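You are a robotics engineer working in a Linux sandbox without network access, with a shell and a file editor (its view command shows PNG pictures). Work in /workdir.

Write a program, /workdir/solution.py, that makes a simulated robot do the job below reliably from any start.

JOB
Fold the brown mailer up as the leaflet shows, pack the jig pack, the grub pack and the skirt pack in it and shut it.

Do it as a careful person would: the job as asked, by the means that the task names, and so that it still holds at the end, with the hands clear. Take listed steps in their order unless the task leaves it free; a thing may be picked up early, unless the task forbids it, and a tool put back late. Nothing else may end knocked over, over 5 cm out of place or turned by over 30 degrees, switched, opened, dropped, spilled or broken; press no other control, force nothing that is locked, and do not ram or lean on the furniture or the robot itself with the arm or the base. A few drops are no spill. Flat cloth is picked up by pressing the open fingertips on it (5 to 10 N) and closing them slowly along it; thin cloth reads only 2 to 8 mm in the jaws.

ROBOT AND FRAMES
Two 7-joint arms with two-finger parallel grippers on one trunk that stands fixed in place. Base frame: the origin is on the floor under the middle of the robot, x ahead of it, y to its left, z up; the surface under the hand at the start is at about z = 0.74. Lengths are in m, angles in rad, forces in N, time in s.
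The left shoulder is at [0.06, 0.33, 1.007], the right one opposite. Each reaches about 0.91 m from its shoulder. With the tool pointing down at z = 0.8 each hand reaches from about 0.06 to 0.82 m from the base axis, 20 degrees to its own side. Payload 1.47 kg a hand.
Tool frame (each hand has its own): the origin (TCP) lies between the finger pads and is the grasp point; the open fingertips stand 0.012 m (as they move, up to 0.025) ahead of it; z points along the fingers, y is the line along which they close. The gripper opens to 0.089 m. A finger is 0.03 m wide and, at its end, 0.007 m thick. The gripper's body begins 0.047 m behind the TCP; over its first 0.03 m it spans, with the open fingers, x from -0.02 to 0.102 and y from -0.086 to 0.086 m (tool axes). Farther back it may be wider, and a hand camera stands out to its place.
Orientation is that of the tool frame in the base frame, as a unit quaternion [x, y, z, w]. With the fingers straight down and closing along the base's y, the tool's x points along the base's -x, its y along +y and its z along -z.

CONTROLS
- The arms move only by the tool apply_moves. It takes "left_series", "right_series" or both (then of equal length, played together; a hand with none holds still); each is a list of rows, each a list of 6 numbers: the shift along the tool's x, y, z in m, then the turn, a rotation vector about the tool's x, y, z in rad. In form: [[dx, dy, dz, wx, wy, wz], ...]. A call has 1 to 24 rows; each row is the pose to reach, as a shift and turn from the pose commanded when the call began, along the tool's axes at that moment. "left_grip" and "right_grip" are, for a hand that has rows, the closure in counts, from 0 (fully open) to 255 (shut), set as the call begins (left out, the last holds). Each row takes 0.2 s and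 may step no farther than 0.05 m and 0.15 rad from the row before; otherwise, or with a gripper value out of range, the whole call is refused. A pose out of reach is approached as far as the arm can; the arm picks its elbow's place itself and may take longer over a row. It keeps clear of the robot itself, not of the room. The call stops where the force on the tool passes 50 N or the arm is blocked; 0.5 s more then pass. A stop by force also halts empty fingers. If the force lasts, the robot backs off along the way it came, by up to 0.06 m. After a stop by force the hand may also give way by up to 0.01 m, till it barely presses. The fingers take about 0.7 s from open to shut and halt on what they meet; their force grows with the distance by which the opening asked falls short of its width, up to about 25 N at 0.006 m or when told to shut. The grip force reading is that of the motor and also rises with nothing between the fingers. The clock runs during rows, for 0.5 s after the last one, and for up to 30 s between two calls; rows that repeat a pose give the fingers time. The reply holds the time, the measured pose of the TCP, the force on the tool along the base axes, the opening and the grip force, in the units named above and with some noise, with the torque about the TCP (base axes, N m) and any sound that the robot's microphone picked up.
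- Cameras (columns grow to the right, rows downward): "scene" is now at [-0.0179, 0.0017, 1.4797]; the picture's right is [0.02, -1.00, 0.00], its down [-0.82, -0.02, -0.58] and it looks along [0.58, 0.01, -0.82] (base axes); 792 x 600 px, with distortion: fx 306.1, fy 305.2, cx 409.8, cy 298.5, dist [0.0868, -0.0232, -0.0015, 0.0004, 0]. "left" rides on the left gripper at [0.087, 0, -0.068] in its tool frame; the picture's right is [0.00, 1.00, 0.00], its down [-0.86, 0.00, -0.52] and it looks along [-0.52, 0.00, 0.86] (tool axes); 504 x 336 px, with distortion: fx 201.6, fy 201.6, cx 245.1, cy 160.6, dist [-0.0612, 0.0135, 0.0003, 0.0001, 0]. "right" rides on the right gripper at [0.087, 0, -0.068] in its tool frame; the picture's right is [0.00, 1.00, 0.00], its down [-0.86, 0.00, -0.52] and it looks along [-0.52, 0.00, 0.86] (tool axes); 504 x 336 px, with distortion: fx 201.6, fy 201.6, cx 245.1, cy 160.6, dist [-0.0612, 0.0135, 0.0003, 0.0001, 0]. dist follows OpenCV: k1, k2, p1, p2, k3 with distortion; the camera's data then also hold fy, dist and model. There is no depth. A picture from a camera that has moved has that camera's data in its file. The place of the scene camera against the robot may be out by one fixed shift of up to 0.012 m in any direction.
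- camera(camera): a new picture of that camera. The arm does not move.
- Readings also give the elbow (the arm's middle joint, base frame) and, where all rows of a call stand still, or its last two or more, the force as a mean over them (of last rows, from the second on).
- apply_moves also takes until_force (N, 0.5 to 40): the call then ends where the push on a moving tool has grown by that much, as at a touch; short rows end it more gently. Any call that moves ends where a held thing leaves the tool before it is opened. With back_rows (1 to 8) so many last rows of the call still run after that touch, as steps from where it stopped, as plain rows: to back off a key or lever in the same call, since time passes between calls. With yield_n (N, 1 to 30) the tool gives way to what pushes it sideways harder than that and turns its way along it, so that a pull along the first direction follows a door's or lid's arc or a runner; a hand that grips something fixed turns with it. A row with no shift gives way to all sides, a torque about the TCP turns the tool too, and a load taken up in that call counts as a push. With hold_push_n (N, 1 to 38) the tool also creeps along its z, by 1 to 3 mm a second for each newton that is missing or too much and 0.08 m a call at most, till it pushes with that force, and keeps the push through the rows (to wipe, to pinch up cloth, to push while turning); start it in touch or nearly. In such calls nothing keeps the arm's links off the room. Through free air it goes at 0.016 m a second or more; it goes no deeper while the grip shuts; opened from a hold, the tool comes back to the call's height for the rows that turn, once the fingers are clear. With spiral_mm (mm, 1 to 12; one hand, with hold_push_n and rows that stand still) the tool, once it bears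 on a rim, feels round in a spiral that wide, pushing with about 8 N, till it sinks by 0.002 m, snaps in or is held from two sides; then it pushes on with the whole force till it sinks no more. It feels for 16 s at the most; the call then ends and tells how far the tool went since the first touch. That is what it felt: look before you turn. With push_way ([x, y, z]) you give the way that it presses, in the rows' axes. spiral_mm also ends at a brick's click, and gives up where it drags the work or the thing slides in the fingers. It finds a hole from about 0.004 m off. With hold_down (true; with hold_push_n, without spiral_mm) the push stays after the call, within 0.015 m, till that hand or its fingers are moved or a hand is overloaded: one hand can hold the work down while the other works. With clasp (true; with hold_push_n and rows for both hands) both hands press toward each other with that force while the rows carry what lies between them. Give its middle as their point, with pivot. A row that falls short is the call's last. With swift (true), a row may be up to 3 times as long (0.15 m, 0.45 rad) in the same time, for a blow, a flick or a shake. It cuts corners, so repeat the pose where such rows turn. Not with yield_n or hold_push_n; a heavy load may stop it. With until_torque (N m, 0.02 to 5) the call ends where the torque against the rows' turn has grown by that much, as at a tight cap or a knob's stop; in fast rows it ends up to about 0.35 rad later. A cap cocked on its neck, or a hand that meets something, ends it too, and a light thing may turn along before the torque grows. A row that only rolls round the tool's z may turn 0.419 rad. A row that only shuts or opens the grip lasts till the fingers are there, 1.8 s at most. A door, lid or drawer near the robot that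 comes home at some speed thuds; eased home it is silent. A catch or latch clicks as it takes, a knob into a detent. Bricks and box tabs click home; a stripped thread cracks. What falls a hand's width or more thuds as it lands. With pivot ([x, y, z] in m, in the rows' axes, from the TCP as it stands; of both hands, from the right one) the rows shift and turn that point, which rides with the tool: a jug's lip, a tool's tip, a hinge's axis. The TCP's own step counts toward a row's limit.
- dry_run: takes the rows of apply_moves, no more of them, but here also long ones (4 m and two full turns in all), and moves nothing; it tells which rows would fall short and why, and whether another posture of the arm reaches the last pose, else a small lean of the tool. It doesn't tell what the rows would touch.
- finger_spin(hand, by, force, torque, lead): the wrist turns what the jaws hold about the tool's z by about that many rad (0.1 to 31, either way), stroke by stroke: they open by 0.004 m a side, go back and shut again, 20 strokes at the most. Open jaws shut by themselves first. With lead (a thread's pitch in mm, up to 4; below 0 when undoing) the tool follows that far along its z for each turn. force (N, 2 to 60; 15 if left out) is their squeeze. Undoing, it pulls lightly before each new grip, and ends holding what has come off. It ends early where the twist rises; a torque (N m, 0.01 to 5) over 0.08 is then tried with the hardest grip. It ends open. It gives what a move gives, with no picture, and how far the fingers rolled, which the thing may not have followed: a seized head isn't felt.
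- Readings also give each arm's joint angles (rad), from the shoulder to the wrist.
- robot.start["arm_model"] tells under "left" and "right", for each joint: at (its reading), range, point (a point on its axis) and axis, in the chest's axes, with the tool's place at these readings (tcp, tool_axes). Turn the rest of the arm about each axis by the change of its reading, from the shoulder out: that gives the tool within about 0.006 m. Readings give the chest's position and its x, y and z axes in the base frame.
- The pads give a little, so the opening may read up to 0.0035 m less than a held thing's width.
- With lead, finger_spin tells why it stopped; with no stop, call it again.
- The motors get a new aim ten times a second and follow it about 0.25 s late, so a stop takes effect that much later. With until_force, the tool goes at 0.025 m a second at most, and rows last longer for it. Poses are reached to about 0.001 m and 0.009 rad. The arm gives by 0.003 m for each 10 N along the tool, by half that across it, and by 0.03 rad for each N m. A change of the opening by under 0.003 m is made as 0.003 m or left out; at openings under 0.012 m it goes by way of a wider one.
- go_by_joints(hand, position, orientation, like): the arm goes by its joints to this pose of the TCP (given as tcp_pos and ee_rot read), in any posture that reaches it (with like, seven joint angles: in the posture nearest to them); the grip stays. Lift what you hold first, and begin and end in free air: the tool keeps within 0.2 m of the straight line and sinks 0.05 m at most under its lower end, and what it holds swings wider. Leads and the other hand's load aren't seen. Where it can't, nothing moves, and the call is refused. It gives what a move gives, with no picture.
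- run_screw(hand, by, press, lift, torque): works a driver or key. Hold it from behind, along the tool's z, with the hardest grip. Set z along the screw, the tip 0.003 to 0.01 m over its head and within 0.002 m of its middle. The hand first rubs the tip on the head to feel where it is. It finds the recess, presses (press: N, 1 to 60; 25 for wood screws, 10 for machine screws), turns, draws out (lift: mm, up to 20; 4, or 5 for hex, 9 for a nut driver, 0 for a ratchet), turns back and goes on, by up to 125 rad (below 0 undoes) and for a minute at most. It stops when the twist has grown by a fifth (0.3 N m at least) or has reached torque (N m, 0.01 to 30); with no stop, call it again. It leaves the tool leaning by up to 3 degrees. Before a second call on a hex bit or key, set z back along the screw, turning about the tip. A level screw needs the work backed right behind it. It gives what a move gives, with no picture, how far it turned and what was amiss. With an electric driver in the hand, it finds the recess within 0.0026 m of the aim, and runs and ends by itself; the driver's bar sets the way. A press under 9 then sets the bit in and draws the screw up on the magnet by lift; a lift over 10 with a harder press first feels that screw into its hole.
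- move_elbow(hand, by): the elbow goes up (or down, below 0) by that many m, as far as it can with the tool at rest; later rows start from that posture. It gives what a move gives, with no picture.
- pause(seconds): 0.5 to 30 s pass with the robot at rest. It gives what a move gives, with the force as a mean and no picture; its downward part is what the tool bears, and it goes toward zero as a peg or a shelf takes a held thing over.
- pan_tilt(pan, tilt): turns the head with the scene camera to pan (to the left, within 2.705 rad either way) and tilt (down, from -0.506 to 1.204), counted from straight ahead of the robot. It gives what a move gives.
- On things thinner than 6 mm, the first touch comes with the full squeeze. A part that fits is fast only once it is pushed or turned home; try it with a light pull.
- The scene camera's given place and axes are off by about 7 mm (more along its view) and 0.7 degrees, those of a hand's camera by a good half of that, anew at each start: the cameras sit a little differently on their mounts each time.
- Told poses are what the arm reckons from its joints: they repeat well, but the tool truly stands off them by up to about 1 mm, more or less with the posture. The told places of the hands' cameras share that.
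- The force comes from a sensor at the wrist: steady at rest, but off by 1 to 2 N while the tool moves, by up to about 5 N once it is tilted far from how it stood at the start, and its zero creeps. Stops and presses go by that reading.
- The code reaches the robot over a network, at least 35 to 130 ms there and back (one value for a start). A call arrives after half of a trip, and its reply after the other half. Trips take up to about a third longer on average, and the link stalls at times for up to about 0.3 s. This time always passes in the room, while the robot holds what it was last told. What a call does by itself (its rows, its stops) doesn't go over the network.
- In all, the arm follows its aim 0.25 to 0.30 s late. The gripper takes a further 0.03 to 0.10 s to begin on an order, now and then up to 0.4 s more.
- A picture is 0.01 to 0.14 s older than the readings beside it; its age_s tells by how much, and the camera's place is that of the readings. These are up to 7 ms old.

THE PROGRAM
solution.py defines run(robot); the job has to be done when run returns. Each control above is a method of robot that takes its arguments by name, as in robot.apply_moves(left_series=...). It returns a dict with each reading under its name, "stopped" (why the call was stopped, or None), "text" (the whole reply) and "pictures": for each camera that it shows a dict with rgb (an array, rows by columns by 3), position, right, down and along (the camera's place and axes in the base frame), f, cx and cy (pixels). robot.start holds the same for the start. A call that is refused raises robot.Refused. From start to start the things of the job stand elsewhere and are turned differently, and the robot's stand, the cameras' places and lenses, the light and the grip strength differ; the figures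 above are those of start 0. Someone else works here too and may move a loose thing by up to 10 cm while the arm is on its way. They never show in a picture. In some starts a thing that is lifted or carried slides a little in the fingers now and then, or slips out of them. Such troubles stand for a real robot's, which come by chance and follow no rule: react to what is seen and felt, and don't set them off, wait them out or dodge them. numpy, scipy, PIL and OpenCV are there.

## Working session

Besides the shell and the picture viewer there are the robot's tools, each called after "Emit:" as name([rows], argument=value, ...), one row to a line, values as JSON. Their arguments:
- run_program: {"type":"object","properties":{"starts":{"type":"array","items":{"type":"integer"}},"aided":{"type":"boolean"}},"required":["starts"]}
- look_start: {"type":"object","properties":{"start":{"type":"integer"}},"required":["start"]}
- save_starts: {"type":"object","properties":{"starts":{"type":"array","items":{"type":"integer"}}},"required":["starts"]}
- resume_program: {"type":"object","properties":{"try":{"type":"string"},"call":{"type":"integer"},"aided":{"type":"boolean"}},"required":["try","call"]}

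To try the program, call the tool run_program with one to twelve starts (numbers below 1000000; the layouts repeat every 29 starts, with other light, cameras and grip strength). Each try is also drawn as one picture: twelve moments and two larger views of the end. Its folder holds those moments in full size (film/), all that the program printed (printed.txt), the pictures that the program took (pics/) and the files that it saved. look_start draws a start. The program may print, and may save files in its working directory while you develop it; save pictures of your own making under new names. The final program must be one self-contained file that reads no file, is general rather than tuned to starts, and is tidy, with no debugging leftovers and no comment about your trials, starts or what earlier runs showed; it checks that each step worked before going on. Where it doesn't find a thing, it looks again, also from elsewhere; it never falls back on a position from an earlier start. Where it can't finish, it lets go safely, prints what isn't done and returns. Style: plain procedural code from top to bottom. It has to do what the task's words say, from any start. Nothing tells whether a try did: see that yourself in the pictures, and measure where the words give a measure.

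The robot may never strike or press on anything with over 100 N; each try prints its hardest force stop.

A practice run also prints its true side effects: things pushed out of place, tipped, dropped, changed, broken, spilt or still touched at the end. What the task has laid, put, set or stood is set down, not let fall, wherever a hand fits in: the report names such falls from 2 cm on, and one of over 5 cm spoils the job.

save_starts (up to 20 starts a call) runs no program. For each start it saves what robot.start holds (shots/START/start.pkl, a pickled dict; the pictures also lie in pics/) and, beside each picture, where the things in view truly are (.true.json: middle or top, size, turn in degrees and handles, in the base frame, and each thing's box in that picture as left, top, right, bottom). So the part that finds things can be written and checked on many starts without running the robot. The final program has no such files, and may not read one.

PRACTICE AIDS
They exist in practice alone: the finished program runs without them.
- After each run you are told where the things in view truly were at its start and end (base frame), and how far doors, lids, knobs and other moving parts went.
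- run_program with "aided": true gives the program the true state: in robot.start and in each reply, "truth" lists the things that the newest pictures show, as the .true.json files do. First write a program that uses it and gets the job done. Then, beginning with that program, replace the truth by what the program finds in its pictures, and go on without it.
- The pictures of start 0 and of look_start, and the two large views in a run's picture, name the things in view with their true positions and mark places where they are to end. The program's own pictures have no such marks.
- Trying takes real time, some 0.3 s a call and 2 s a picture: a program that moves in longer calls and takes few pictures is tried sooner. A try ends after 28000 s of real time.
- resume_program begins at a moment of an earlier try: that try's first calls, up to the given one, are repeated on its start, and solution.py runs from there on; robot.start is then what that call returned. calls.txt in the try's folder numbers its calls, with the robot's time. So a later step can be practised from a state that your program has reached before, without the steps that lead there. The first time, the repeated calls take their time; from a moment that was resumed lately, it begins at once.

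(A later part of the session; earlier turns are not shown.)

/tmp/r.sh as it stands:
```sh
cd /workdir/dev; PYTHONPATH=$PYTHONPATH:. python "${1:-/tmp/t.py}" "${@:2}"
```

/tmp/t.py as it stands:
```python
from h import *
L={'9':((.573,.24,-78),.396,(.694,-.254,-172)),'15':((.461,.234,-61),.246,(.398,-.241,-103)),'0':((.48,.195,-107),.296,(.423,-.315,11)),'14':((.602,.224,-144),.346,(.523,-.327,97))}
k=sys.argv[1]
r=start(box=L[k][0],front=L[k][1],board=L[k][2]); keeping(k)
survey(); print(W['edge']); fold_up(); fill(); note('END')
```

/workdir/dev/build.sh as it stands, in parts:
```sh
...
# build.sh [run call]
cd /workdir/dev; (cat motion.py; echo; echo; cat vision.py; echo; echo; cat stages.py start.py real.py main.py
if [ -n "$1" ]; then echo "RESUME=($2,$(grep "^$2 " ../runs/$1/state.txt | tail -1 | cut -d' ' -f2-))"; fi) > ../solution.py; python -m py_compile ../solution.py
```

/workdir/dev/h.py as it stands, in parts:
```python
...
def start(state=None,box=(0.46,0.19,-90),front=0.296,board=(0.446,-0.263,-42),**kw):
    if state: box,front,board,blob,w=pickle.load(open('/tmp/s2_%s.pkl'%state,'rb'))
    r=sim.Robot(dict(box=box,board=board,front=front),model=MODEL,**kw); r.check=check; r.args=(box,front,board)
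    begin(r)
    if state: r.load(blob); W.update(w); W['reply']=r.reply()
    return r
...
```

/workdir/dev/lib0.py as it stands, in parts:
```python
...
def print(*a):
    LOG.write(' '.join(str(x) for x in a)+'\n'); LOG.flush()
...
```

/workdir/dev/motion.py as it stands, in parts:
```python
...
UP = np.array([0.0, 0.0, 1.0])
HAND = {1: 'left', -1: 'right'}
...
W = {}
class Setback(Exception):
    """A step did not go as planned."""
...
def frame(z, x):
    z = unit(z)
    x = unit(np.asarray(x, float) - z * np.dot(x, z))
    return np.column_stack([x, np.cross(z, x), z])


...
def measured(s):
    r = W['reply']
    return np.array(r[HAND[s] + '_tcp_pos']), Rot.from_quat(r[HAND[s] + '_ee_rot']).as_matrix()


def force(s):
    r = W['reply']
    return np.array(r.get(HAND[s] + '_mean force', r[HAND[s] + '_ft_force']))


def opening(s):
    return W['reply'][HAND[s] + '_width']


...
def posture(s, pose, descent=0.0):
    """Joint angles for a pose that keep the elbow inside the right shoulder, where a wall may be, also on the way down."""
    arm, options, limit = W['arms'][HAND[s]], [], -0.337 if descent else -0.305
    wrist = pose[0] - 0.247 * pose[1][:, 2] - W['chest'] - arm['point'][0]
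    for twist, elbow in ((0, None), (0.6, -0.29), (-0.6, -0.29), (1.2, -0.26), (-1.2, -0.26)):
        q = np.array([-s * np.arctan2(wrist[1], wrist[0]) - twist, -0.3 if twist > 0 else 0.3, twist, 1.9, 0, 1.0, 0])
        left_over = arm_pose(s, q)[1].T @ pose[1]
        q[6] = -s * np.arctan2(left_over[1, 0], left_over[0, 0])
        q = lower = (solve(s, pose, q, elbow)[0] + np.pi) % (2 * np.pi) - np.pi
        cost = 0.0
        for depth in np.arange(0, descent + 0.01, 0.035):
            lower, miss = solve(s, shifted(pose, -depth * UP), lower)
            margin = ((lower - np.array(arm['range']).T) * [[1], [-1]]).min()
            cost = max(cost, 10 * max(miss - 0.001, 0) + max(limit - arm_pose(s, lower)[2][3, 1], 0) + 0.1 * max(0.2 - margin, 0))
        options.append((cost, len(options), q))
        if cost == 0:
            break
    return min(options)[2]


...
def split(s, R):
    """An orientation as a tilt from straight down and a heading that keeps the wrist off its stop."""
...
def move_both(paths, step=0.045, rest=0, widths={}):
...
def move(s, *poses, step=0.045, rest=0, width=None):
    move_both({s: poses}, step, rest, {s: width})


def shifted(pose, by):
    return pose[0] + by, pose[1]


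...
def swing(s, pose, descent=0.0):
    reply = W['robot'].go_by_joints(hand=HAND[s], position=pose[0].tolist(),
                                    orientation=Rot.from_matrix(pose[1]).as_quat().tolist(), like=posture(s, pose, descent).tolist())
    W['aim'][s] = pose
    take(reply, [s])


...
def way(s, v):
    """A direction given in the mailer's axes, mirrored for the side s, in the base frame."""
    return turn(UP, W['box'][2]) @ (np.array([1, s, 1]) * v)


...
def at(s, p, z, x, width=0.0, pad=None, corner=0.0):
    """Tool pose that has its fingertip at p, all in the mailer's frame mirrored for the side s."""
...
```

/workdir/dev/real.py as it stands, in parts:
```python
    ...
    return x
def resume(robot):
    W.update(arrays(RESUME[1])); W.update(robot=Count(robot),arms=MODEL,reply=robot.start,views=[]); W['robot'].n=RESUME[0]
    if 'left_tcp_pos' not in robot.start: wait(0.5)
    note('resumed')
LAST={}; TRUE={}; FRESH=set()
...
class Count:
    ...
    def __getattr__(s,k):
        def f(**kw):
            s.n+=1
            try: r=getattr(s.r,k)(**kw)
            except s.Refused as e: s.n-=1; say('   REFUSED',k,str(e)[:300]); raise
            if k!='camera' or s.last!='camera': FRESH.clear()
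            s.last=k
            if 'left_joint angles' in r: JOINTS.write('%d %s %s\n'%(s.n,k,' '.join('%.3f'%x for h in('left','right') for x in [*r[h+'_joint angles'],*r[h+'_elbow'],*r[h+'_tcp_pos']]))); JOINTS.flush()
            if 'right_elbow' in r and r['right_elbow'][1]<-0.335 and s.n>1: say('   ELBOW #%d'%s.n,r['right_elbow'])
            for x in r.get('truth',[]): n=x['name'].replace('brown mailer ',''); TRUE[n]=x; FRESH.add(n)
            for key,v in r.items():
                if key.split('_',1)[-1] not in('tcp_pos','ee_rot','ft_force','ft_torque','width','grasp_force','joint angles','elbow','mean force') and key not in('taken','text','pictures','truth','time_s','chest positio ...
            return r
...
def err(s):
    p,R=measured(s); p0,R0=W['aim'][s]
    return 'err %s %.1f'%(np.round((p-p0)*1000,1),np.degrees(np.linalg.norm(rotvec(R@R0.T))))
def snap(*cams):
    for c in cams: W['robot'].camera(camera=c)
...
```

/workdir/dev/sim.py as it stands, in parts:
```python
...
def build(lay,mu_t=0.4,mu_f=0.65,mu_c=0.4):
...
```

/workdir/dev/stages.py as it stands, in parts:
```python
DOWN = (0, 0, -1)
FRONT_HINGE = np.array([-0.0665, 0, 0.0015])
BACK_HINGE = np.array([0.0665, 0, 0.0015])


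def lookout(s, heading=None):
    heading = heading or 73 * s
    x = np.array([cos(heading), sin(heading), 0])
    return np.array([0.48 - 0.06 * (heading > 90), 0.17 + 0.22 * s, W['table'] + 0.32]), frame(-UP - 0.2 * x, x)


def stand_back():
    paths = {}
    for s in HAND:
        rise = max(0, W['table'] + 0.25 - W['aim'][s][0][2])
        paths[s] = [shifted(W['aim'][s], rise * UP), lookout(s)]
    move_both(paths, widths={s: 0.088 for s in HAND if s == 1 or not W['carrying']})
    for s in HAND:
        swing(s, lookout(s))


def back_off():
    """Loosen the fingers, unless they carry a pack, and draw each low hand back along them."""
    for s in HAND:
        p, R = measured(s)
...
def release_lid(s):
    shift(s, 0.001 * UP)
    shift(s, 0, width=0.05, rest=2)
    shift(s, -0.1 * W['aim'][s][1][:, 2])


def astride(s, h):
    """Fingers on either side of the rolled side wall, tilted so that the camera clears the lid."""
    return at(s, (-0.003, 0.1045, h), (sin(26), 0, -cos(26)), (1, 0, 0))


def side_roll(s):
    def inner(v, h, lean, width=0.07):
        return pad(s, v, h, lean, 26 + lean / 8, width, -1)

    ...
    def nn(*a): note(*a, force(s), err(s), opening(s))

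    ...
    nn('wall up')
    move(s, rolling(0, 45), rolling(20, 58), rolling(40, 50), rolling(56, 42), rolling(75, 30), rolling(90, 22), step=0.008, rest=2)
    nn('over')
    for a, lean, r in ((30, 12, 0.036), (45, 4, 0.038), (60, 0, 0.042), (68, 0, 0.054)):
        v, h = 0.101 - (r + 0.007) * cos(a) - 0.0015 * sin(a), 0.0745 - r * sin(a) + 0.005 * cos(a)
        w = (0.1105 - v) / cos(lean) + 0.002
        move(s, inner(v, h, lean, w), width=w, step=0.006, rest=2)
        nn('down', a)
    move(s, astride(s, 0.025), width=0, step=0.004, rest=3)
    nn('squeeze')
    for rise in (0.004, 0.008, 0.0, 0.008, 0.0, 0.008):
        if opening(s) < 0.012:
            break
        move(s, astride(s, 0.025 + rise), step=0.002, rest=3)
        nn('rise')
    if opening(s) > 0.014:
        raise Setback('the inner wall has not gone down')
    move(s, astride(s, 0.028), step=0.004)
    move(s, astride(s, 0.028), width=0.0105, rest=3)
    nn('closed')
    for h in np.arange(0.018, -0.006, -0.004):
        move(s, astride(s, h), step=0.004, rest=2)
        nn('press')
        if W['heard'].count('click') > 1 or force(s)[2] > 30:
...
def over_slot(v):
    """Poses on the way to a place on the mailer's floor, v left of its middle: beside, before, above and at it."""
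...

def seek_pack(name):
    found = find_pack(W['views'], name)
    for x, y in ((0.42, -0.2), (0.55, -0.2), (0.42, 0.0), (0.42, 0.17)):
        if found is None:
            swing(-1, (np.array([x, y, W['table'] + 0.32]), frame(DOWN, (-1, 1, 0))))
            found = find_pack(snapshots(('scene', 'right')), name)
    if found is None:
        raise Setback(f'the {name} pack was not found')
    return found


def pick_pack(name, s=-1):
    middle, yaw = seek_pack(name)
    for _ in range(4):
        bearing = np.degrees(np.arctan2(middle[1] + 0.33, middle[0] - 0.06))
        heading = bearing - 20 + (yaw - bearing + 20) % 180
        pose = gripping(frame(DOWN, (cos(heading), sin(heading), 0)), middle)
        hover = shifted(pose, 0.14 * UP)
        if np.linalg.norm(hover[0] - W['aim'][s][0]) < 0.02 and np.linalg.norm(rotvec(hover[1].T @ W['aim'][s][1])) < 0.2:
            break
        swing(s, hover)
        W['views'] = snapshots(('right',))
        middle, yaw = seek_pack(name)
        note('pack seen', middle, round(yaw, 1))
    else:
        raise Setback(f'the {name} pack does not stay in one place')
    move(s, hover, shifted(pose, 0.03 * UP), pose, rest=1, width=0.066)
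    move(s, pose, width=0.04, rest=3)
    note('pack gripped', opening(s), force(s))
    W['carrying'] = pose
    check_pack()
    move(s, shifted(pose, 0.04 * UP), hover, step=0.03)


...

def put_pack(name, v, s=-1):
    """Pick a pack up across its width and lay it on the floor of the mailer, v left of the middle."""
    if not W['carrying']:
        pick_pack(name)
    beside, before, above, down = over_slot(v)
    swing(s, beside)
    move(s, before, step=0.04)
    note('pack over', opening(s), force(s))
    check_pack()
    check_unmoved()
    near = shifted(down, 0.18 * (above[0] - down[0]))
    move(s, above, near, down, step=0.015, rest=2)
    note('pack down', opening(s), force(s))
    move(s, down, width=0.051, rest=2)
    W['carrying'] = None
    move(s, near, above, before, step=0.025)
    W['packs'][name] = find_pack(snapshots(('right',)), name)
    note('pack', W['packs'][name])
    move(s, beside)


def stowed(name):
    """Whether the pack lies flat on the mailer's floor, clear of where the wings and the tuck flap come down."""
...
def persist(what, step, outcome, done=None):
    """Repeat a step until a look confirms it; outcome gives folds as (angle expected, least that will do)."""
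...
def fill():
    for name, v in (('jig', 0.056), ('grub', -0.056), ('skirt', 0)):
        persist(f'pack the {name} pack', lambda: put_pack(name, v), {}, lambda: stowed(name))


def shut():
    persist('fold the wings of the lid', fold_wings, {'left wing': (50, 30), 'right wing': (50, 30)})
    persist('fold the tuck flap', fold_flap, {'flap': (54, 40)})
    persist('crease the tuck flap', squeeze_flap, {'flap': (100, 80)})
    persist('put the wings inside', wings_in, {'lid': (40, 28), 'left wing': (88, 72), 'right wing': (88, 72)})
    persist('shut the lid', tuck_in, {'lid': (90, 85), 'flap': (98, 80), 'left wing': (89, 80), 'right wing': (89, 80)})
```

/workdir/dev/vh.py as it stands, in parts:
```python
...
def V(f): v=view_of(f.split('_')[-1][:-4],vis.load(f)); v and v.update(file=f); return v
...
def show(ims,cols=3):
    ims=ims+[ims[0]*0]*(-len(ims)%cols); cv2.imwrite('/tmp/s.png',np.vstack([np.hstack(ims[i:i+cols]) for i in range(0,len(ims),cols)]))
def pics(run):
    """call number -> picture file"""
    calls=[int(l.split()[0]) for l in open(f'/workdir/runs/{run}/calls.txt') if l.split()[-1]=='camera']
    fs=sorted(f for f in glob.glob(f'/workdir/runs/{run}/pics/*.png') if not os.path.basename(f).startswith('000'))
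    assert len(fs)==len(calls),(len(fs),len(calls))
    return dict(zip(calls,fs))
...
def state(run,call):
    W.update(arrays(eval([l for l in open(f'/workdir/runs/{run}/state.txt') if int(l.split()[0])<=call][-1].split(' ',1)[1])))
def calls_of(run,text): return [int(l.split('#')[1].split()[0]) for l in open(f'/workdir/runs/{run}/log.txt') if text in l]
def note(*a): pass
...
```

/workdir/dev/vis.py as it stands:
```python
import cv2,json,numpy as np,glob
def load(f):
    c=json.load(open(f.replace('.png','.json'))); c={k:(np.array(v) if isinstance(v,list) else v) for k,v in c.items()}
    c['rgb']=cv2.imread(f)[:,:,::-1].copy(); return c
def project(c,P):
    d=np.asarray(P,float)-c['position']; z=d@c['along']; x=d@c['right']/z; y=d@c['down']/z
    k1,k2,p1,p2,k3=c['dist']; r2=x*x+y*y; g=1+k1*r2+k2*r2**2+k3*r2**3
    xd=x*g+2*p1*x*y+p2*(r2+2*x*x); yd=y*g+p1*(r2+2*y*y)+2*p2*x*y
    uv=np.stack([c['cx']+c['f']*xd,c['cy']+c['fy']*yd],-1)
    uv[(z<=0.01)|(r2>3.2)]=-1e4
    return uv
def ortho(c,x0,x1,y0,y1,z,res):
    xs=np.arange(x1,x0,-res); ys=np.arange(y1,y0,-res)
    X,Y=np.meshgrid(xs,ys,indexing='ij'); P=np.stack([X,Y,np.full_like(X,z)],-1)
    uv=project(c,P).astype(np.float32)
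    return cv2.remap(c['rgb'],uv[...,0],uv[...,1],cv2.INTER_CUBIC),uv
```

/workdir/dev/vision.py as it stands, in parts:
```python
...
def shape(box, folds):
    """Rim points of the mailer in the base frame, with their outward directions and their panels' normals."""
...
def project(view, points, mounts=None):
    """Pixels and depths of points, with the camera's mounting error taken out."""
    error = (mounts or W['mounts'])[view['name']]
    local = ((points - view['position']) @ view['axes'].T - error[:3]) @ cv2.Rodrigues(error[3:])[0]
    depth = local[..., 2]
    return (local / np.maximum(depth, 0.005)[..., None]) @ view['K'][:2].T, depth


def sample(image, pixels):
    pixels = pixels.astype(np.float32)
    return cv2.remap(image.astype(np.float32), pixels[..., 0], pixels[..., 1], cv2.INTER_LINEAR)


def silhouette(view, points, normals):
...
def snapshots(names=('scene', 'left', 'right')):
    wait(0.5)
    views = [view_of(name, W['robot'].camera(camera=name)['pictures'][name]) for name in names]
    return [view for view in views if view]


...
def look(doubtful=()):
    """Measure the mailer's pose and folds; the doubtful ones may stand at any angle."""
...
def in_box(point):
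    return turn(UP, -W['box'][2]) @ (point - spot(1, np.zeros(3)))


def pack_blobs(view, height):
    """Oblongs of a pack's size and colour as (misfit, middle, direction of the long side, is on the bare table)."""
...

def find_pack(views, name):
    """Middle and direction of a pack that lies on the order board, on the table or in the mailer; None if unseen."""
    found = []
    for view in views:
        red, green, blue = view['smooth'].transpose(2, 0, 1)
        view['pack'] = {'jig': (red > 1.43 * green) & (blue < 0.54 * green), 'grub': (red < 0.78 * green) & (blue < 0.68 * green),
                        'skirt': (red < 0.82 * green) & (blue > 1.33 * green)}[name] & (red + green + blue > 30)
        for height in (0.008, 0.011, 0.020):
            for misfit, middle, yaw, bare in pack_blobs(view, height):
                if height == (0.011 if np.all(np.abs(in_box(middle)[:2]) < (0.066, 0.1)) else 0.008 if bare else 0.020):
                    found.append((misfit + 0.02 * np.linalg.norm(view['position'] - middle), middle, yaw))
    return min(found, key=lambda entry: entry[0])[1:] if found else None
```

```bash
cd /workdir/runs; python - <<'E'
import numpy as np
for st in (0,2,14):
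    L=[l.split() for l in open(f'049_start{st}/joints.txt') if 'camera' not in l]
    for a,b in zip(L,L[1:]):
        if b[1].startswith('go_by'):
            A=np.array(a[2:],float); B=np.array(b[2:],float)
            for o,h in((0,'L'),(13,'R')):
                if np.linalg.norm(A[o+10:o+13]-B[o+10:o+13])<0.01 and (abs(A[o+2])>0.25) and (h=='L' or np.abs(A[:7]-B[:7]).max()<0.02) and (h=='R' or L[L.index(b)+1][1].startswith('go_by')): print(st,b[0],h,A[o:o+7].round(1),'->',B[o:o+7].round(1))
E
```

```text
0 50 R [ 1.3  0.1 -0.8  1.7  0.2  1.3  1.7] -> [ 1.3  0.1 -0.8  1.7  0.2  1.3  1.7]
0 51 R [ 1.3  0.1 -0.8  1.7  0.2  1.3  1.7] -> [ 0.6  0.  -0.1  1.7  0.2  1.3  1.7]
0 92 R [ 0.8  0.  -0.3  1.7  0.2  1.3  1.7] -> [ 0.8  0.  -0.3  1.7  0.2  1.3  1.7]
0 93 R [ 0.8  0.  -0.3  1.7  0.2  1.3  1.7] -> [0.5 0.  0.  1.7 0.2 1.3 1.7]
0 183 R [0.1 0.1 0.4 1.7 0.2 1.3 1.7] -> [0.4 0.  0.1 1.7 0.2 1.3 1.7]
0 243 R [ 1.8  0.2 -1.4  1.7  0.4  1.4  1.6] -> [0.5 0.  0.  1.7 0.2 1.3 1.7]
0 287 L [-0.9  0.7  1.3  1.2  2.6 -1.7 -1.6] -> [-0.3 -0.1  0.1  1.9  0.2  1.5  1. ]
0 288 R [0.1 0.  0.4 1.7 0.2 1.3 1.7] -> [0.5 0.  0.  1.7 0.2 1.3 1.7]
0 317 R [-1.4 -0.6  1.4  1.7  0.8  1.6  1.3] -> [-1.4 -0.6  1.4  1.7  0.8  1.6  1.3]
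0 318 R [-1.4 -0.6  1.4  1.7  0.8  1.6  1.3] -> [0.3 0.1 0.2 1.7 0.2 1.3 1.7]
0 341 R [ 0.8  0.  -0.4  1.7  0.2  1.3  1.7] -> [ 0.8  0.  -0.4  1.7  0.2  1.3  1.7]
0 342 R [ 0.8  0.  -0.4  1.7  0.2  1.3  1.7] -> [0.5 0.  0.  1.7 0.2 1.3 1.7]
2 117 R [ 1.4  0.1 -0.9  1.7  0.3  1.3  1.7] -> [ 1.4  0.1 -0.9  1.7  0.3  1.3  1.7]
2 118 R [ 1.4  0.1 -0.9  1.7  0.3  1.3  1.7] -> [ 0.5  0.  -0.   1.7  0.2  1.3  1.7]
2 342 R [ 1.7  0.2 -1.3  1.7  0.4  1.4  1.6] -> [ 0.6  0.1 -0.1  1.7  0.2  1.3  1.7]
2 402 L [ 0.2 -0.1 -0.5  1.9  0.1  1.5  1.1] -> [-0.2 -0.1 -0.   1.9  0.2  1.5  1. ]
2 403 R [ 1.8  0.2 -1.4  1.7  0.4  1.4  1.6] -> [ 0.6  0.  -0.1  1.7  0.2  1.3  1.7]
14 28 R [0.2 0.  0.3 1.7 0.2 1.3 1.7] -> [0.2 0.  0.3 1.7 0.2 1.3 1.7]
14 71 R [ 0.9  0.  -0.4  1.7  0.2  1.3  1.7] -> [ 0.9  0.  -0.4  1.7  0.2  1.3  1.7]
14 72 R [ 0.9  0.  -0.4  1.7  0.2  1.3  1.7] -> [ 0.5  0.1 -0.   1.7  0.2  1.3  1.7]
14 172 L [-0.5 -0.1  0.3  1.9  0.2  1.5  1. ] -> [-0.3 -0.1  0.   1.9  0.2  1.5  1. ]
14 266 R [ 1.7  0.2 -1.3  1.7  0.4  1.4  1.6] -> [ 0.6  0.  -0.1  1.7  0.2  1.3  1.7]
14 310 L [-0.9  0.7  1.3  1.2  2.7 -1.7 -1.6] -> [-0.3 -0.1  0.1  1.9  0.2  1.5  1. ]
14 311 R [0.2 0.  0.4 1.7 0.2 1.3 1.7] -> [0.5 0.  0.  1.7 0.2 1.3 1.7]
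14 323 R [-0.6  0.1  1.1  1.7  0.1  1.3  1.8] -> [-0.6  0.1  1.1  1.7  0.1  1.3  1.8]
14 324 R [-0.6  0.1  1.1  1.7  0.1  1.3  1.8] -> [0.4 0.  0.1 1.7 0.2 1.3 1.7]
14 340 R [-0.7  0.1  1.3  1.7  0.1  1.3  1.8] -> [-0.7  0.1  1.3  1.7  0.1  1.3  1.8]
14 341 R [-0.7  0.1  1.3  1.7  0.1  1.3  1.8] -> [0.4 0.  0.1 1.7 0.2 1.3 1.7]
```

```bash
cd /workdir/runs; showL(){ awk -v a=$2 -v b=$3 '$1>=a && $1<=b && $2!="camera" {printf "%s %s L:",$1,substr($2,1,5); for(i=3;i<=15;i++) printf " %.2f",$i; print ""}' 049_start$1/joints.txt; }; showL 0 262 288; echo; showL 5 270 290; echo; showL 9 312 331
```

```text
263 apply L: -0.41 0.19 -0.25 2.07 0.61 1.43 -0.92 0.15 0.38 1.28 0.44 0.46 0.91
264 apply L: -0.41 0.19 -0.25 2.07 0.61 1.43 -0.91 0.15 0.38 1.28 0.44 0.46 0.91
265 apply L: -0.32 0.30 -0.14 2.29 0.79 1.10 -1.02 0.19 0.38 1.27 0.44 0.38 0.80
266 apply L: -0.32 0.30 -0.14 2.29 0.79 1.10 -1.02 0.19 0.38 1.27 0.44 0.38 0.80
267 apply L: -0.19 -0.43 0.58 2.82 0.77 0.24 -0.33 -0.01 0.29 1.29 0.44 0.23 0.90
268 apply L: -0.21 -0.27 -0.14 2.57 0.75 0.91 -0.91 0.03 0.33 1.30 0.44 0.35 0.91
269 apply L: -0.38 0.33 -0.37 2.26 1.07 1.42 -1.75 0.18 0.40 1.27 0.45 0.43 0.85
270 apply L: -0.19 -0.02 -0.15 2.62 1.31 0.95 -1.62 0.10 0.35 1.30 0.45 0.31 0.85
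271 apply L: 0.08 -0.05 0.12 2.69 1.77 0.29 -1.59 0.10 0.32 1.30 0.45 0.26 0.81
272 apply L: 0.17 -0.02 0.23 2.64 1.84 0.02 -1.48 0.10 0.31 1.30 0.45 0.24 0.82
273 apply L: 0.26 0.07 0.25 2.56 1.95 -0.18 -1.50 0.13 0.30 1.30 0.45 0.24 0.81
274 apply L: 0.56 0.12 0.00 2.59 1.75 -0.24 -1.23 0.13 0.28 1.29 0.45 0.24 0.80
275 apply L: 0.46 0.13 0.06 2.75 1.06 -0.27 -0.56 0.14 0.29 1.29 0.45 0.24 0.79
276 apply L: 0.39 0.10 0.08 2.78 0.96 -0.26 -0.51 0.13 0.29 1.29 0.45 0.26 0.79
277 apply L: 0.41 0.10 0.07 2.77 0.99 -0.27 -0.53 0.13 0.29 1.29 0.45 0.25 0.79
278 apply L: 0.44 0.11 0.05 2.76 1.04 -0.25 -0.58 0.13 0.29 1.29 0.45 0.25 0.79
279 apply L: 0.35 0.13 0.12 2.78 0.88 -0.28 -0.43 0.14 0.29 1.29 0.45 0.25 0.78
280 apply L: 0.39 0.12 0.09 2.78 0.95 -0.27 -0.50 0.14 0.29 1.29 0.45 0.25 0.79
281 apply L: 0.39 0.12 0.09 2.78 0.95 -0.27 -0.50 0.14 0.29 1.29 0.45 0.25 0.79
282 apply L: -1.32 0.57 2.03 2.58 1.93 -0.85 -1.58 0.14 0.45 1.27 0.41 0.25 0.89
283 apply L: -1.31 0.57 2.02 2.58 1.93 -0.85 -1.58 0.14 0.45 1.27 0.41 0.25 0.89
284 apply L: -1.31 0.57 2.02 2.58 1.93 -0.85 -1.58 0.14 0.45 1.27 0.41 0.25 0.89
285 apply L: -1.31 0.57 2.02 2.58 1.93 -0.85 -1.58 0.14 0.45 1.27 0.41 0.25 0.89
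286 apply L: -0.89 0.73 1.32 1.24 2.63 -1.65 -1.57 0.23 0.46 1.22 0.48 0.39 1.06
287 go_by L: -0.34 -0.11 0.10 1.89 0.18 1.47 1.01 0.08 0.33 1.30 0.48 0.39 1.06
288 go_by L: -0.34 -0.11 0.10 1.89 0.18 1.47 1.00 0.08 0.33 1.30 0.48 0.39 1.06

270 apply L: -0.38 0.29 -0.41 2.32 1.04 1.42 -1.78 0.17 0.40 1.27 0.42 0.43 0.85
271 apply L: -0.15 -0.09 -0.23 2.70 1.28 0.96 -1.64 0.08 0.34 1.30 0.42 0.31 0.85
272 apply L: 0.12 -0.14 0.09 2.78 1.81 0.29 -1.61 0.07 0.32 1.30 0.42 0.26 0.81
273 apply L: 0.21 -0.09 0.22 2.72 1.94 0.02 -1.55 0.08 0.31 1.30 0.42 0.24 0.82
274 apply L: -0.88 -0.16 1.45 2.73 1.75 -0.03 -1.17 0.07 0.27 1.30 0.42 0.24 0.81
275 apply L: -1.17 -0.20 1.78 2.72 1.69 -0.07 -1.05 0.08 0.25 1.29 0.42 0.24 0.80
276 apply L: -1.22 -0.40 1.83 2.70 1.86 0.10 -1.15 0.07 0.20 1.27 0.42 0.24 0.79
277 apply L: -1.21 -0.39 1.78 2.71 1.88 0.13 -1.19 0.07 0.20 1.27 0.42 0.25 0.79
278 apply L: -1.21 -0.39 1.78 2.71 1.85 0.11 -1.18 0.07 0.20 1.27 0.42 0.25 0.79
279 apply L: -1.21 -0.39 1.78 2.71 1.85 0.11 -1.18 0.07 0.20 1.27 0.42 0.25 0.79
280 apply L: -1.21 -0.39 1.78 2.71 1.86 0.11 -1.17 0.06 0.20 1.27 0.42 0.25 0.79
281 apply L: -1.25 -0.45 1.83 2.70 1.90 0.16 -1.18 0.06 0.18 1.26 0.42 0.25 0.78
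282 apply L: -1.23 -0.41 1.81 2.71 1.89 0.12 -1.19 0.07 0.19 1.27 0.42 0.25 0.79
283 apply L: -1.23 -0.41 1.80 2.71 1.89 0.12 -1.20 0.07 0.19 1.27 0.42 0.26 0.79
284 apply L: -0.02 -0.27 0.38 2.52 2.99 -0.45 -2.65 0.03 0.31 1.30 0.38 0.25 0.89
285 apply L: -0.02 -0.27 0.38 2.51 3.00 -0.45 -2.65 0.03 0.31 1.30 0.38 0.25 0.89
286 apply L: -0.02 -0.27 0.38 2.51 3.00 -0.45 -2.65 0.03 0.31 1.30 0.38 0.25 0.89
287 apply L: -0.02 -0.27 0.38 2.51 3.00 -0.45 -2.65 0.03 0.31 1.30 0.38 0.25 0.89
288 apply L: 2.29 -0.66 -1.98 1.23 2.74 -1.62 -1.67 0.23 0.45 1.23 0.48 0.39 1.06
289 go_by L: -0.19 -0.11 -0.05 1.88 0.17 1.47 1.01 0.08 0.34 1.30 0.48 0.39 1.06
290 go_by L: -0.18 -0.11 -0.05 1.89 0.17 1.47 1.01 0.08 0.34 1.30 0.48 0.39 1.06

312 apply L: -0.46 0.41 -0.22 2.13 1.10 1.39 -1.68 0.20 0.41 1.25 0.50 0.43 0.84
313 apply L: -0.23 0.10 -0.07 2.47 1.32 0.95 -1.58 0.14 0.35 1.29 0.49 0.31 0.85
314 apply L: 0.03 0.06 0.14 2.56 1.66 0.30 -1.52 0.13 0.32 1.30 0.49 0.26 0.81
315 apply L: 0.13 0.08 0.23 2.54 1.64 0.03 -1.35 0.13 0.31 1.29 0.49 0.24 0.82
316 apply L: 0.58 0.11 -0.16 2.63 1.09 -0.12 -0.70 0.14 0.29 1.29 0.49 0.24 0.81
317 apply L: 1.09 0.18 -0.67 2.65 0.86 -0.10 -0.42 0.13 0.26 1.29 0.49 0.24 0.80
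318 apply L: 0.69 0.20 -0.27 2.65 0.83 -0.17 -0.42 0.15 0.27 1.28 0.49 0.24 0.79
319 apply L: 0.61 0.18 -0.23 2.66 0.80 -0.18 -0.42 0.15 0.28 1.29 0.49 0.26 0.79
320 apply L: 0.65 0.19 -0.25 2.66 0.81 -0.18 -0.43 0.15 0.28 1.28 0.49 0.26 0.79
321 apply L: 0.64 0.19 -0.25 2.66 0.81 -0.18 -0.42 0.15 0.28 1.28 0.49 0.25 0.79
322 apply L: 0.50 0.21 -0.12 2.67 0.74 -0.22 -0.37 0.16 0.28 1.28 0.49 0.25 0.78
323 apply L: 0.58 0.20 -0.19 2.66 0.78 -0.19 -0.41 0.16 0.28 1.28 0.49 0.25 0.79
324 apply L: 0.56 0.19 -0.18 2.66 0.78 -0.19 -0.40 0.15 0.28 1.28 0.49 0.25 0.79
325 apply L: 2.44 0.62 -2.07 2.75 0.99 0.44 -0.46 -0.03 0.20 1.26 0.45 0.25 0.89
326 apply L: 2.43 0.62 -2.06 2.74 0.99 0.44 -0.46 -0.02 0.20 1.26 0.45 0.25 0.89
327 apply L: 2.43 0.62 -2.06 2.74 0.99 0.44 -0.46 -0.02 0.20 1.26 0.45 0.25 0.89
328 apply L: 2.43 0.62 -2.06 2.74 0.99 0.44 -0.46 -0.02 0.20 1.26 0.45 0.25 0.89
329 apply L: 1.69 0.26 -2.07 1.87 0.38 1.53 0.82 0.10 0.27 1.30 0.48 0.39 1.06
330 go_by L: -0.23 -0.11 -0.01 1.89 0.17 1.47 1.01 0.08 0.34 1.30 0.48 0.39 1.06
331 go_by L: -0.23 -0.11 -0.01 1.88 0.17 1.47 1.01 0.08 0.34 1.30 0.48 0.39 1.06
```

```bash
cd /workdir/dev; python - <<'E'
def sub(f,a,b,n=1):
    s=open(f).read(); assert s.count(a)>=1,(f,a); open(f,'w').write(s.replace(a,b) if n==0 else s.replace(a,b,n))
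sub('motion.py','''        options.append((cost, len(options), q))
        if cost == 0:
            break
''','''        options.append((cost + 0.001 * abs(q[2]), len(options), q))
        if options[0][0] < 0.0005:
            break
''')
sub('stages.py','''    move_both(paths, widths={s: 0.088 for s in HAND if s == 1 or not W['carrying']})
    for s in HAND:
        swing(s, lookout(s))
''','''    try:
        move_both(paths, widths={s: 0.088 for s in HAND if s == 1 or not W['carrying']})
    except Setback:
        if any(measured(s)[0][2] < W['table'] + 0.24 for s in HAND):
            raise
    for s in HAND:
        swing(s, lookout(s))
''')
sub('stages.py','''    move(s, astride(s, 0.025), width=0, step=0.004, rest=3)
    nn('squeeze')
    for rise in (0.004, 0.008, 0.0, 0.008, 0.0, 0.008):
        if opening(s) < 0.012:
            break
        move(s, astride(s, 0.025 + rise), step=0.002, rest=3)
        nn('rise')
''','''    for w, h in ((0.027, 0.027), (0.019, 0.03)):
        move(s, inner(0.112 - w, h, 0, w), width=w, rest=2)
        nn('in', w)
    for h in (0.033, 0.037, 0.027, 0.037, 0.027, 0.037):
        move(s, astride(s, h), width=0, step=0.002, rest=3)
        nn('squeeze')
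        if opening(s) < 0.012:
            break
''')
sub('stages.py','''    move(s, near, above, before, step=0.025)
    W['packs'][name] = find_pack(snapshots(('right',)), name)
    note('pack', W['packs'][name])
    move(s, beside)
''','''    move(s, near, above, before, step=0.025)
    move(s, at(s, (-0.01, 0, 0.3), DOWN, (-1, 0, 0)), overhead())
    views = snapshots(('right',))
    W['packs'] = {name: find_pack(views, name) for name in SLOTS}
    note('pack', W['packs'])
''')
sub('stages.py','''def seek_pack(name):
    found = find_pack(W['views'], name)
    for x, y in ((0.42, -0.2), (0.55, -0.2), (0.42, 0.0), (0.42, 0.17)):
        if found is None:
            swing(-1, (np.array([x, y, W['table'] + 0.32]), frame(DOWN, (-1, 1, 0))))
            found = find_pack(snapshots(('scene', 'right')), name)
''','''def overhead():
    """Pose of the right hand from which its camera sees the whole floor of the mailer."""
    return at(-1, (0.03, 0, 0.3), (-0.25, 0, -1), (-1, 0, 0))


def seek_pack(name):
    found = find_pack(W['views'], name)
    places = [(np.array([x, y, W['table'] + 0.32]), frame(DOWN, (-1, 1, 0))) for x, y in ((0.42, -0.2), (0.55, -0.2), (0.42, 0.0))]
    for pose in places + [overhead()]:
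        if found is None:
            swing(-1, pose)
            found = find_pack(snapshots(('scene', 'right')), name)
''')
sub('stages.py','''        swing(s, hover)
        W['views'] = snapshots(('right',))
''','''        if np.linalg.norm(in_box(middle)) < 0.14:
            raise Setback(f'the {name} pack lies askew in the mailer')
        if np.linalg.norm(in_box(middle)) < 0.3:
            swing(s, shifted(hover, 0.14 * UP))
        swing(s, hover, 0.14)
        W['views'] = snapshots(('right',))
''')
sub('stages.py','''def put_pack(name, v, s=-1):
    """Pick a pack up across its width and lay it on the floor of the mailer, v left of the middle."""
    if not W['carrying']:
        pick_pack(name)
    beside, before, above, down = over_slot(v)
''','''def put_pack(name, s=-1):
    """Pick a pack up across its width and lay it in its place on the floor of the mailer."""
    if not W['carrying']:
        pick_pack(name)
    beside, before, above, down = over_slot(SLOTS[name])
''')
sub('stages.py','''    for name, v in (('jig', 0.056), ('grub', -0.056), ('skirt', 0)):
        persist(f'pack the {name} pack', lambda: put_pack(name, v), {}, lambda: stowed(name))''','''    for name in SLOTS:
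        persist(f'pack the {name} pack', lambda: put_pack(name), {}, lambda: stowed(name))''')
sub('stages.py','''BACK_HINGE = np.array([0.0665, 0, 0.0015])
''','''BACK_HINGE = np.array([0.0665, 0, 0.0015])
SLOTS = {'jig': 0.056, 'grub': -0.056, 'skirt': 0.0}
''')
s=open('vision.py').read(); a=s.index('def find_pack(')
s=s[:a]+'''def find_pack(views, name):
    """Middle and direction of a pack that lies on the order board, on the table or in the mailer; None if unseen."""
    found, (points, _, normals) = [], shape(W['box'], W['folds'])
    for view in views:
        red, green, blue = view['smooth'].transpose(2, 0, 1)
        mailer = silhouette(view, points, normals)
        colour = {'jig': (red > np.where(mailer, 1.58, 1.43) * green) & (blue < 0.54 * green),
                  'grub': (red < 0.78 * green) & (blue < 0.68 * green),
                  'skirt': (red < 0.82 * green) & (blue > 1.33 * green)}[name]
        view['pack'] = colour & (red + green + blue > 30)
        for height in (0.008, 0.011, 0.020):
            for misfit, middle, yaw, bare in pack_blobs(view, height):
                inside = np.all(np.abs(in_box(middle)[:2]) < (0.066, 0.1))
                hidden = not inside and sample(mailer, project(view, middle[None, None])[0]).item() > 0.5
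                if height == (0.011 if inside else 0.008 if bare else 0.020) and not hidden:
                    found.append((misfit + 0.02 * np.linalg.norm(view['position'] - middle), middle, yaw))
    return min(found, key=lambda entry: entry[0])[1:] if found else None
'''
open('vision.py','w').write(s)
E
cat > /tmp/v.py <<'E'
from vh import *
ims=[]
for s in (0,5,11,15,18):
    run=f'049_start{s}'; c=calls_of(run,'pack None')[0]; P=pics(run); state(run,c); v=V(P[c])
    r,g,b=v['smooth'].transpose(2,0,1)
    im=np.clip(v['rgb'][:,:,::-1],0,255).astype(np.uint8)
    im[(r>1.43*g)&(b<0.54*g)&(r+g+b>30)]=(255,0,0); im[(r>1.58*g)&(b<0.54*g)&(r+g+b>30)]=(0,0,255)
    ims.append(im)
show(ims)
E
/tmp/r.sh /tmp/v.py
```

```text
(no output)
```

View /tmp/s.png

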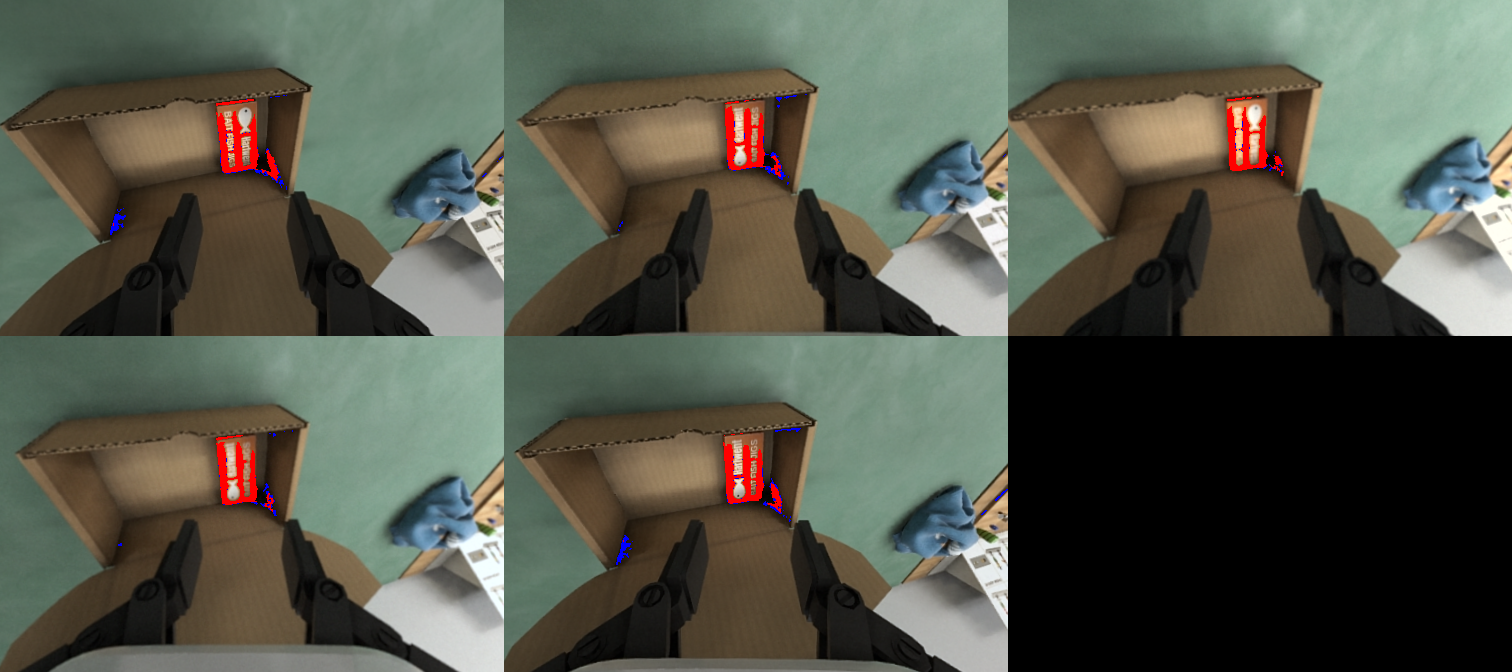

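```bash
cat > /tmp/v.py <<'E'
from vh import *
for s in (0,5,11,15,18):
    run=f'049_start{s}'; c=calls_of(run,'pack None')[0]; P=pics(run); state(run,c); v=V(P[c])
    r,g,b=v['smooth'].transpose(2,0,1)
    S=shape(W['box'],W['folds']); m=silhouette(v,S[0],S[2]); k=(r>1.58*g)&(b<0.54*g)&(r+g+b>30)
    print(s,np.median(r[m&v['card']]),np.histogram(r[k],np.arange(0,260,15))[0])
E
/tmp/r.sh /tmp/v.py
```

```text
0 76.96764 [  0 148 140  66  52  51  56  87  95  98 191  74 190 338  10   0   0]
5 100.17356 [  0  76  49  25  40  40  41  81  80 108 170 105 164 189 236  24   0]
11 92.24757 [  0  69  48  45  51  41  39  30  31  50  78  87  83 142  54 135 357]
15 91.856384 [  0  69  37  39  47  50  60  72  92 160  84 144 246 200  15   0   0]
18 81.40769 [  0 131  87  38  43  55  76  69  93 147 104 160 213 226  11   0   0]
```

```bash
cd /workdir/dev; python - <<'E'
def sub(f,a,b,n=1):
    s=open(f).read(); assert s.count(a)>=1,(f,a); open(f,'w').write(s.replace(a,b) if n==0 else s.replace(a,b,n))
sub('vision.py',"""{'jig': (red > np.where(mailer, 1.58, 1.43) * green) & (blue < 0.54 * green),""","""{'jig': (red > np.where(mailer, 1.58, 1.43) * green) & (blue < 0.54 * green) & (red > 0.5 * np.median(green)),""")
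sub('real.py',"""def resume(robot):
    W.update""","""def resume(robot):
    RESUME=min(RESUMES,key=lambda r:abs(r[2]-robot.start['time_s']))
    W.update""")
sub('real.py',"""    note('resumed')""","""    note('resumed'); return RESUME[3]""")
sub('real.py',"""'joints allow' not in key""","""'joints allow' not in key and 'stop' not in key[:4]""")
E
cat > build.sh <<'E'
#!/bin/bash
# build.sh [run call]...
cd /workdir/dev; (cat motion.py; echo; echo; cat vision.py; echo; echo; cat stages.py start.py real.py main.py; echo "RESUMES=[]"
while [ -n "$1" ]; do echo "RESUMES.append(($2,$(grep "^$2 " ../runs/$1/state.txt | tail -1 | cut -d' ' -f2-),$(awk -v c=$2 '$1==c{print $2}' ../runs/$1/calls.txt),'$1:$2'))"; shift 2; done) > ../solution.py; python -m py_compile ../solution.py
E
cat > main.py <<'E'
def main(robot):
    which=resume(robot)
    if 'start2' in which:
        s=-1
        def nn(*a): note(*a, force(s), force(-s), err(s), opening(s))
        snap('right','left','scene')
        move(s, astride(s, 0.028), width=0.014, rest=3); nn('wider')
        move(s, astride(s, 0.028), width=0.0105, rest=3); nn('closed')
        move(s, astride(s, 0.017), step=0.004, rest=2); nn('press')
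        snap('right')
        for by in ((0,0.002,0),(0,-0.002,0),(0.003,0,0),(-0.003,0,0)):
            move(s, shifted(astride(s, 0.017),way(s,by)), rest=2); nn('wiggle',by)
        move(s, astride(s, 0.028), step=0.004, rest=2); nn('up')
        release_lid(-s); nn('lid free')
        snap('right','left','scene')
        move(s, astride(s, 0.017), step=0.004, rest=2); nn('press')
    else:
        look(); fill(); shut()
E
./build.sh 049_start2 327 049_start0 292; grep -o "RESUMES.append((...\|,[0-9.]*,'049[^']*'" ../solution.py
```

```text
RESUMES.append((327
,480.3,'049_start2:327'
RESUMES.append((292
,462.9,'049_start0:292'
```

Emit:
resume_program(try="049_start2", call=327, aided=true)

```text
start 2: the program ran to its end; ended at 497 s after 19 calls; force stops 0; side effects: lure box right side is still touched; lure box right roll is still touched; lure box right inner is still touched; picture: runs/050_start2/film.png
truly, at the start (base frame, m): brown mailer middle [0.571, 0.018, 0.741], turned -54.0 degrees; jig pack middle [0.603, -0.318, 0.76], turned 94.0 degrees; brown mailer inside top [0.574, 0.02, 0.743], turned -54.0 degrees; grub pack middle [0.523, -0.327, 0.76], turned 97.0 degrees; skirt pack middle [0.444, -0.337, 0.76], turned 100.0 degrees; brown mailer left outer wall middle [0.486, 0.135, 0.741], turned to 0.0 degrees (shut 90.0, open 0.0); brown mailer left wall top middle [0.462, 0.168, 0.741], turned to 0.0 degrees (shut 90.0, open 0.0); brown mailer left front ear middle [0.409, 0.067, 0.741], turned to -0.0 degrees (shut 90.0, open 0.0); brown mailer left back ear middle [0.574, 0.187, 0.741], turned to 0.0 degrees (shut 90.0, open 0.0); brown mailer left inner wall middle [0.439, 0.199, 0.741], turned to 0.0 degrees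 (shut 90.0, open 0.0); brown mailer front wall middle [0.488, -0.042, 0.741], turned to 0.0 degrees (shut 90.0, open 0.0); brown mailer back wall middle [0.654, 0.079, 0.741], turned to -0.0 degrees (shut 90.0, open 0.0); brown mailer left lid wing middle [0.664, 0.239, 0.741], turned to 0.0 degrees (shut 90.0, open 0.0); brown mailer lid middle [0.736, 0.138, 0.741], turned to 0.0 degrees (shut 90.0, open 0.0); brown mailer right outer wall middle [0.656, -0.099, 0.741], turned to 0.0 degrees (shut 90.0, open 0.0); brown mailer right front ear middle [0.568, -0.151, 0.741], turned to -0.0 degrees (shut 90.0, open 0.0)
truly, at the end (base frame, m): brown mailer middle [0.459, 0.23, 0.741], turned -62.0 degrees; jig pack middle [0.603, -0.318, 0.76], turned 94.0 degrees; brown mailer inside top [0.462, 0.231, 0.743], turned -62.0 degrees; grub pack middle [0.523, -0.327, 0.76], turned 97.0 degrees; brown mailer right inner wall middle [0.506, 0.14, 0.781], turned to 108.9 degrees (shut 90.0, open 0.0); brown mailer right outer wall middle [0.51, 0.134, 0.778], turned to 89.9 degrees (shut 90.0, open 0.0); brown mailer right wall top middle [0.508, 0.137, 0.816], turned to 69.4 degrees (shut 90.0, open 0.0); brown mailer front wall middle [0.397, 0.197, 0.778], turned to 84.0 degrees (shut 90.0, open 0.0); brown mailer left lid wing middle [0.456, 0.369, 0.88], turned to -0.5 degrees (shut 90.0, open 0.0); brown mailer right lid wing middle [0.572, 0.149, 0.88], turned to 0.9 degrees (shut 90.0, open 0.0); brown mailer back wall middle [0.517, 0.26, 0.778], turned to 91.1 degrees (shut 90.0, open 0.0); brown mailer lid middle [0.514, 0.259, 0.879], turned to 1.2 degrees (shut 90.0, open 0.0); brown mailer tuck flap middle [0.51, 0.257, 0.977], turned to -0.2 degrees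 (shut 90.0, open 0.0); brown mailer left front ear middle [0.374, 0.303, 0.78], turned to 90.3 degrees (shut 90.0, open 0.0); brown mailer left back ear middle [0.44, 0.342, 0.776], turned to 84.1 degrees (shut 90.0, open 0.0); brown mailer left outer wall middle [0.391, 0.358, 0.742], turned to 0.3 degrees (shut 90.0, open 0.0)
truly, parts that move: brown mailer left outer wall turns from 90 (shut) to 0 (open) degrees: 0 at the start, 0 to 5.4 on the way, 0.3 at the end; brown mailer left wall top turns from 90 (shut) to 0 (open) degrees: 0 at the start, -0.1 to 0.5 on the way, 0.5 at the end; brown mailer left front ear turns from 90 (shut) to 0 (open) degrees: -0 at the start, -14.6 to 163.7 on the way, 90.3 at the end; brown mailer left back ear turns from 90 (shut) to 0 (open) degrees: 0 at the start, -19.3 to 152.9 on the way, 84.1 at the end; brown mailer left inner wall turns from 90 (shut) to 0 (open) degrees: 0 at the start, 0 to 0.4 on the way, 0.4 at the end; brown mailer front wall turns from 90 (shut) to 0 (open) degrees: 0 at the start, 0 to 142.1 on the way, 84 at the end; brown mailer back wall turns from 90 (shut) to 0 (open) degrees: -0 at the start, -0 to 144.8 on the way, 91.1 at the end; brown mailer left lid wing turns from 90 (shut) to 0 (open) degrees: 0 at the start, -0.5 to 1 on the way, -0.5 at the end
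```

Emit:
resume_program(try="049_start0", call=292, aided=true)

```text
start 0: the program ran to its end; ended at 514 s after 39 calls; force stops 0; side effects: none; picture: runs/051_start0/film.png
truly, at the start (base frame, m): brown mailer middle [0.48, 0.195, 0.741], turned -107.0 degrees; jig pack middle [0.478, -0.304, 0.76], turned -36.0 degrees; brown mailer inside top [0.484, 0.194, 0.743], turned -107.0 degrees; grub pack middle [0.521, -0.237, 0.76], turned -33.0 degrees; skirt pack middle [0.565, -0.17, 0.76], turned -30.0 degrees; order board middle [0.521, -0.237, 0.746], turned -33.0 degrees; brown mailer right inner wall middle [0.414, -0.019, 0.741], turned to 0.0 degrees (shut 90.0, open 0.0); brown mailer right wall top middle [0.426, 0.018, 0.741], turned to 0.0 degrees (shut 90.0, open 0.0); brown mailer front wall middle [0.382, 0.225, 0.741], turned to 0.0 degrees (shut 90.0, open 0.0); brown mailer right outer wall middle [0.438, 0.056, 0.741], turned to 0.0 degrees (shut 90.0, open 0.0); brown mailer right back ear middle [0.538, 0.036, 0.741], turned to 0.0 degrees (shut 90.0, open 0.0); brown mailer right front ear middle [0.343, 0.096, 0.741], turned to -0.0 degrees (shut 90.0, open 0.0); brown mailer left front ear middle [0.422, 0.354, 0.741], turned to -0.0 degrees (shut 90.0, open 0.0); brown mailer back wall middle [0.579, 0.165, 0.741], turned to -0.0 degrees (shut 90.0, open 0.0); brown mailer left outer wall middle [0.522, 0.334, 0.741], turned to 0.0 degrees (shut 90.0, open 0.0); brown mailer right lid wing middle [0.64, 0.016, 0.741], turned to 0.0 degrees (shut 90.0, open 0.0)
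truly, at the end (base frame, m): brown mailer middle [0.458, 0.149, 0.741], turned -90.0 degrees; jig pack middle [0.466, 0.207, 0.751], turned 0.0 degrees; brown mailer inside top [0.462, 0.149, 0.743], turned -90.0 degrees; grub pack middle [0.521, -0.237, 0.76], turned -33.0 degrees; skirt pack middle [0.565, -0.17, 0.76], turned -30.0 degrees; brown mailer right lid wing middle [0.524, 0.025, 0.88], turned to 1.0 degrees (shut 90.0, open 0.0); brown mailer left lid wing middle [0.524, 0.274, 0.88], turned to -0.1 degrees (shut 90.0, open 0.0); brown mailer tuck flap middle [0.524, 0.149, 0.977], turned to -0.1 degrees (shut 90.0, open 0.0); brown mailer right wall top middle [0.459, 0.044, 0.815], turned to 81.6 degrees (shut 90.0, open 0.0); brown mailer lid middle [0.524, 0.149, 0.879], turned to 0.2 degrees (shut 90.0, open 0.0); brown mailer left wall top middle [0.458, 0.254, 0.815], turned to 81.2 degrees (shut 90.0, open 0.0); brown mailer right outer wall middle [0.459, 0.041, 0.778], turned to 89.7 degrees (shut 90.0, open 0.0); brown mailer right inner wall middle [0.459, 0.048, 0.779], turned to 97.7 degrees (shut 90.0, open 0.0); brown mailer left outer wall middle [0.458, 0.258, 0.778], turned to 89.7 degrees (shut 90.0, open 0.0); brown mailer left inner wall middle [0.458, 0.251, 0.78], turned to 98.2 degrees (shut 90.0, open 0.0); brown mailer back wall middle [0.525, 0.149, 0.778], turned to 90.1 degrees (shut 90.0, open 0.0)
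truly, parts that move: brown mailer right inner wall turns from 90 (shut) to 0 (open) degrees: 0 at the start, -0.1 to 109 on the way, 97.7 at the end; brown mailer right wall top turns from 90 (shut) to 0 (open) degrees: 0 at the start, -0.3 to 99.2 on the way, 81.6 at the end; brown mailer front wall turns from 90 (shut) to 0 (open) degrees: 0 at the start, 0 to 143.9 on the way, 90.1 at the end; brown mailer right outer wall turns from 90 (shut) to 0 (open) degrees: 0 at the start, -2.3 to 90.3 on the way, 89.7 at the end; brown mailer right back ear turns from 90 (shut) to 0 (open) degrees: 0 at the start, -5.8 to 155.7 on the way, 89.6 at the end; brown mailer right front ear turns from 90 (shut) to 0 (open) degrees: -0 at the start, -20.1 to 162.4 on the way, 89.6 at the end; brown mailer left front ear turns from 90 (shut) to 0 (open) degrees: -0 at the start, -20.1 to 159.5 on the way, 89.6 at the end; brown mailer back wall turns from 90 (shut) to 0 (open) degrees: -0 at the start, -0 to 138.4 on the way, 90.1 at the end
Trying again to pack the jig pack: right hand out of reach, approached as far as the arm can: row 5 (row 5: the arm is stretched; short by 0.004 m and 0.017 rad)
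Trying again to pack the jig pack: the jig pack lies askew in the mailer
```

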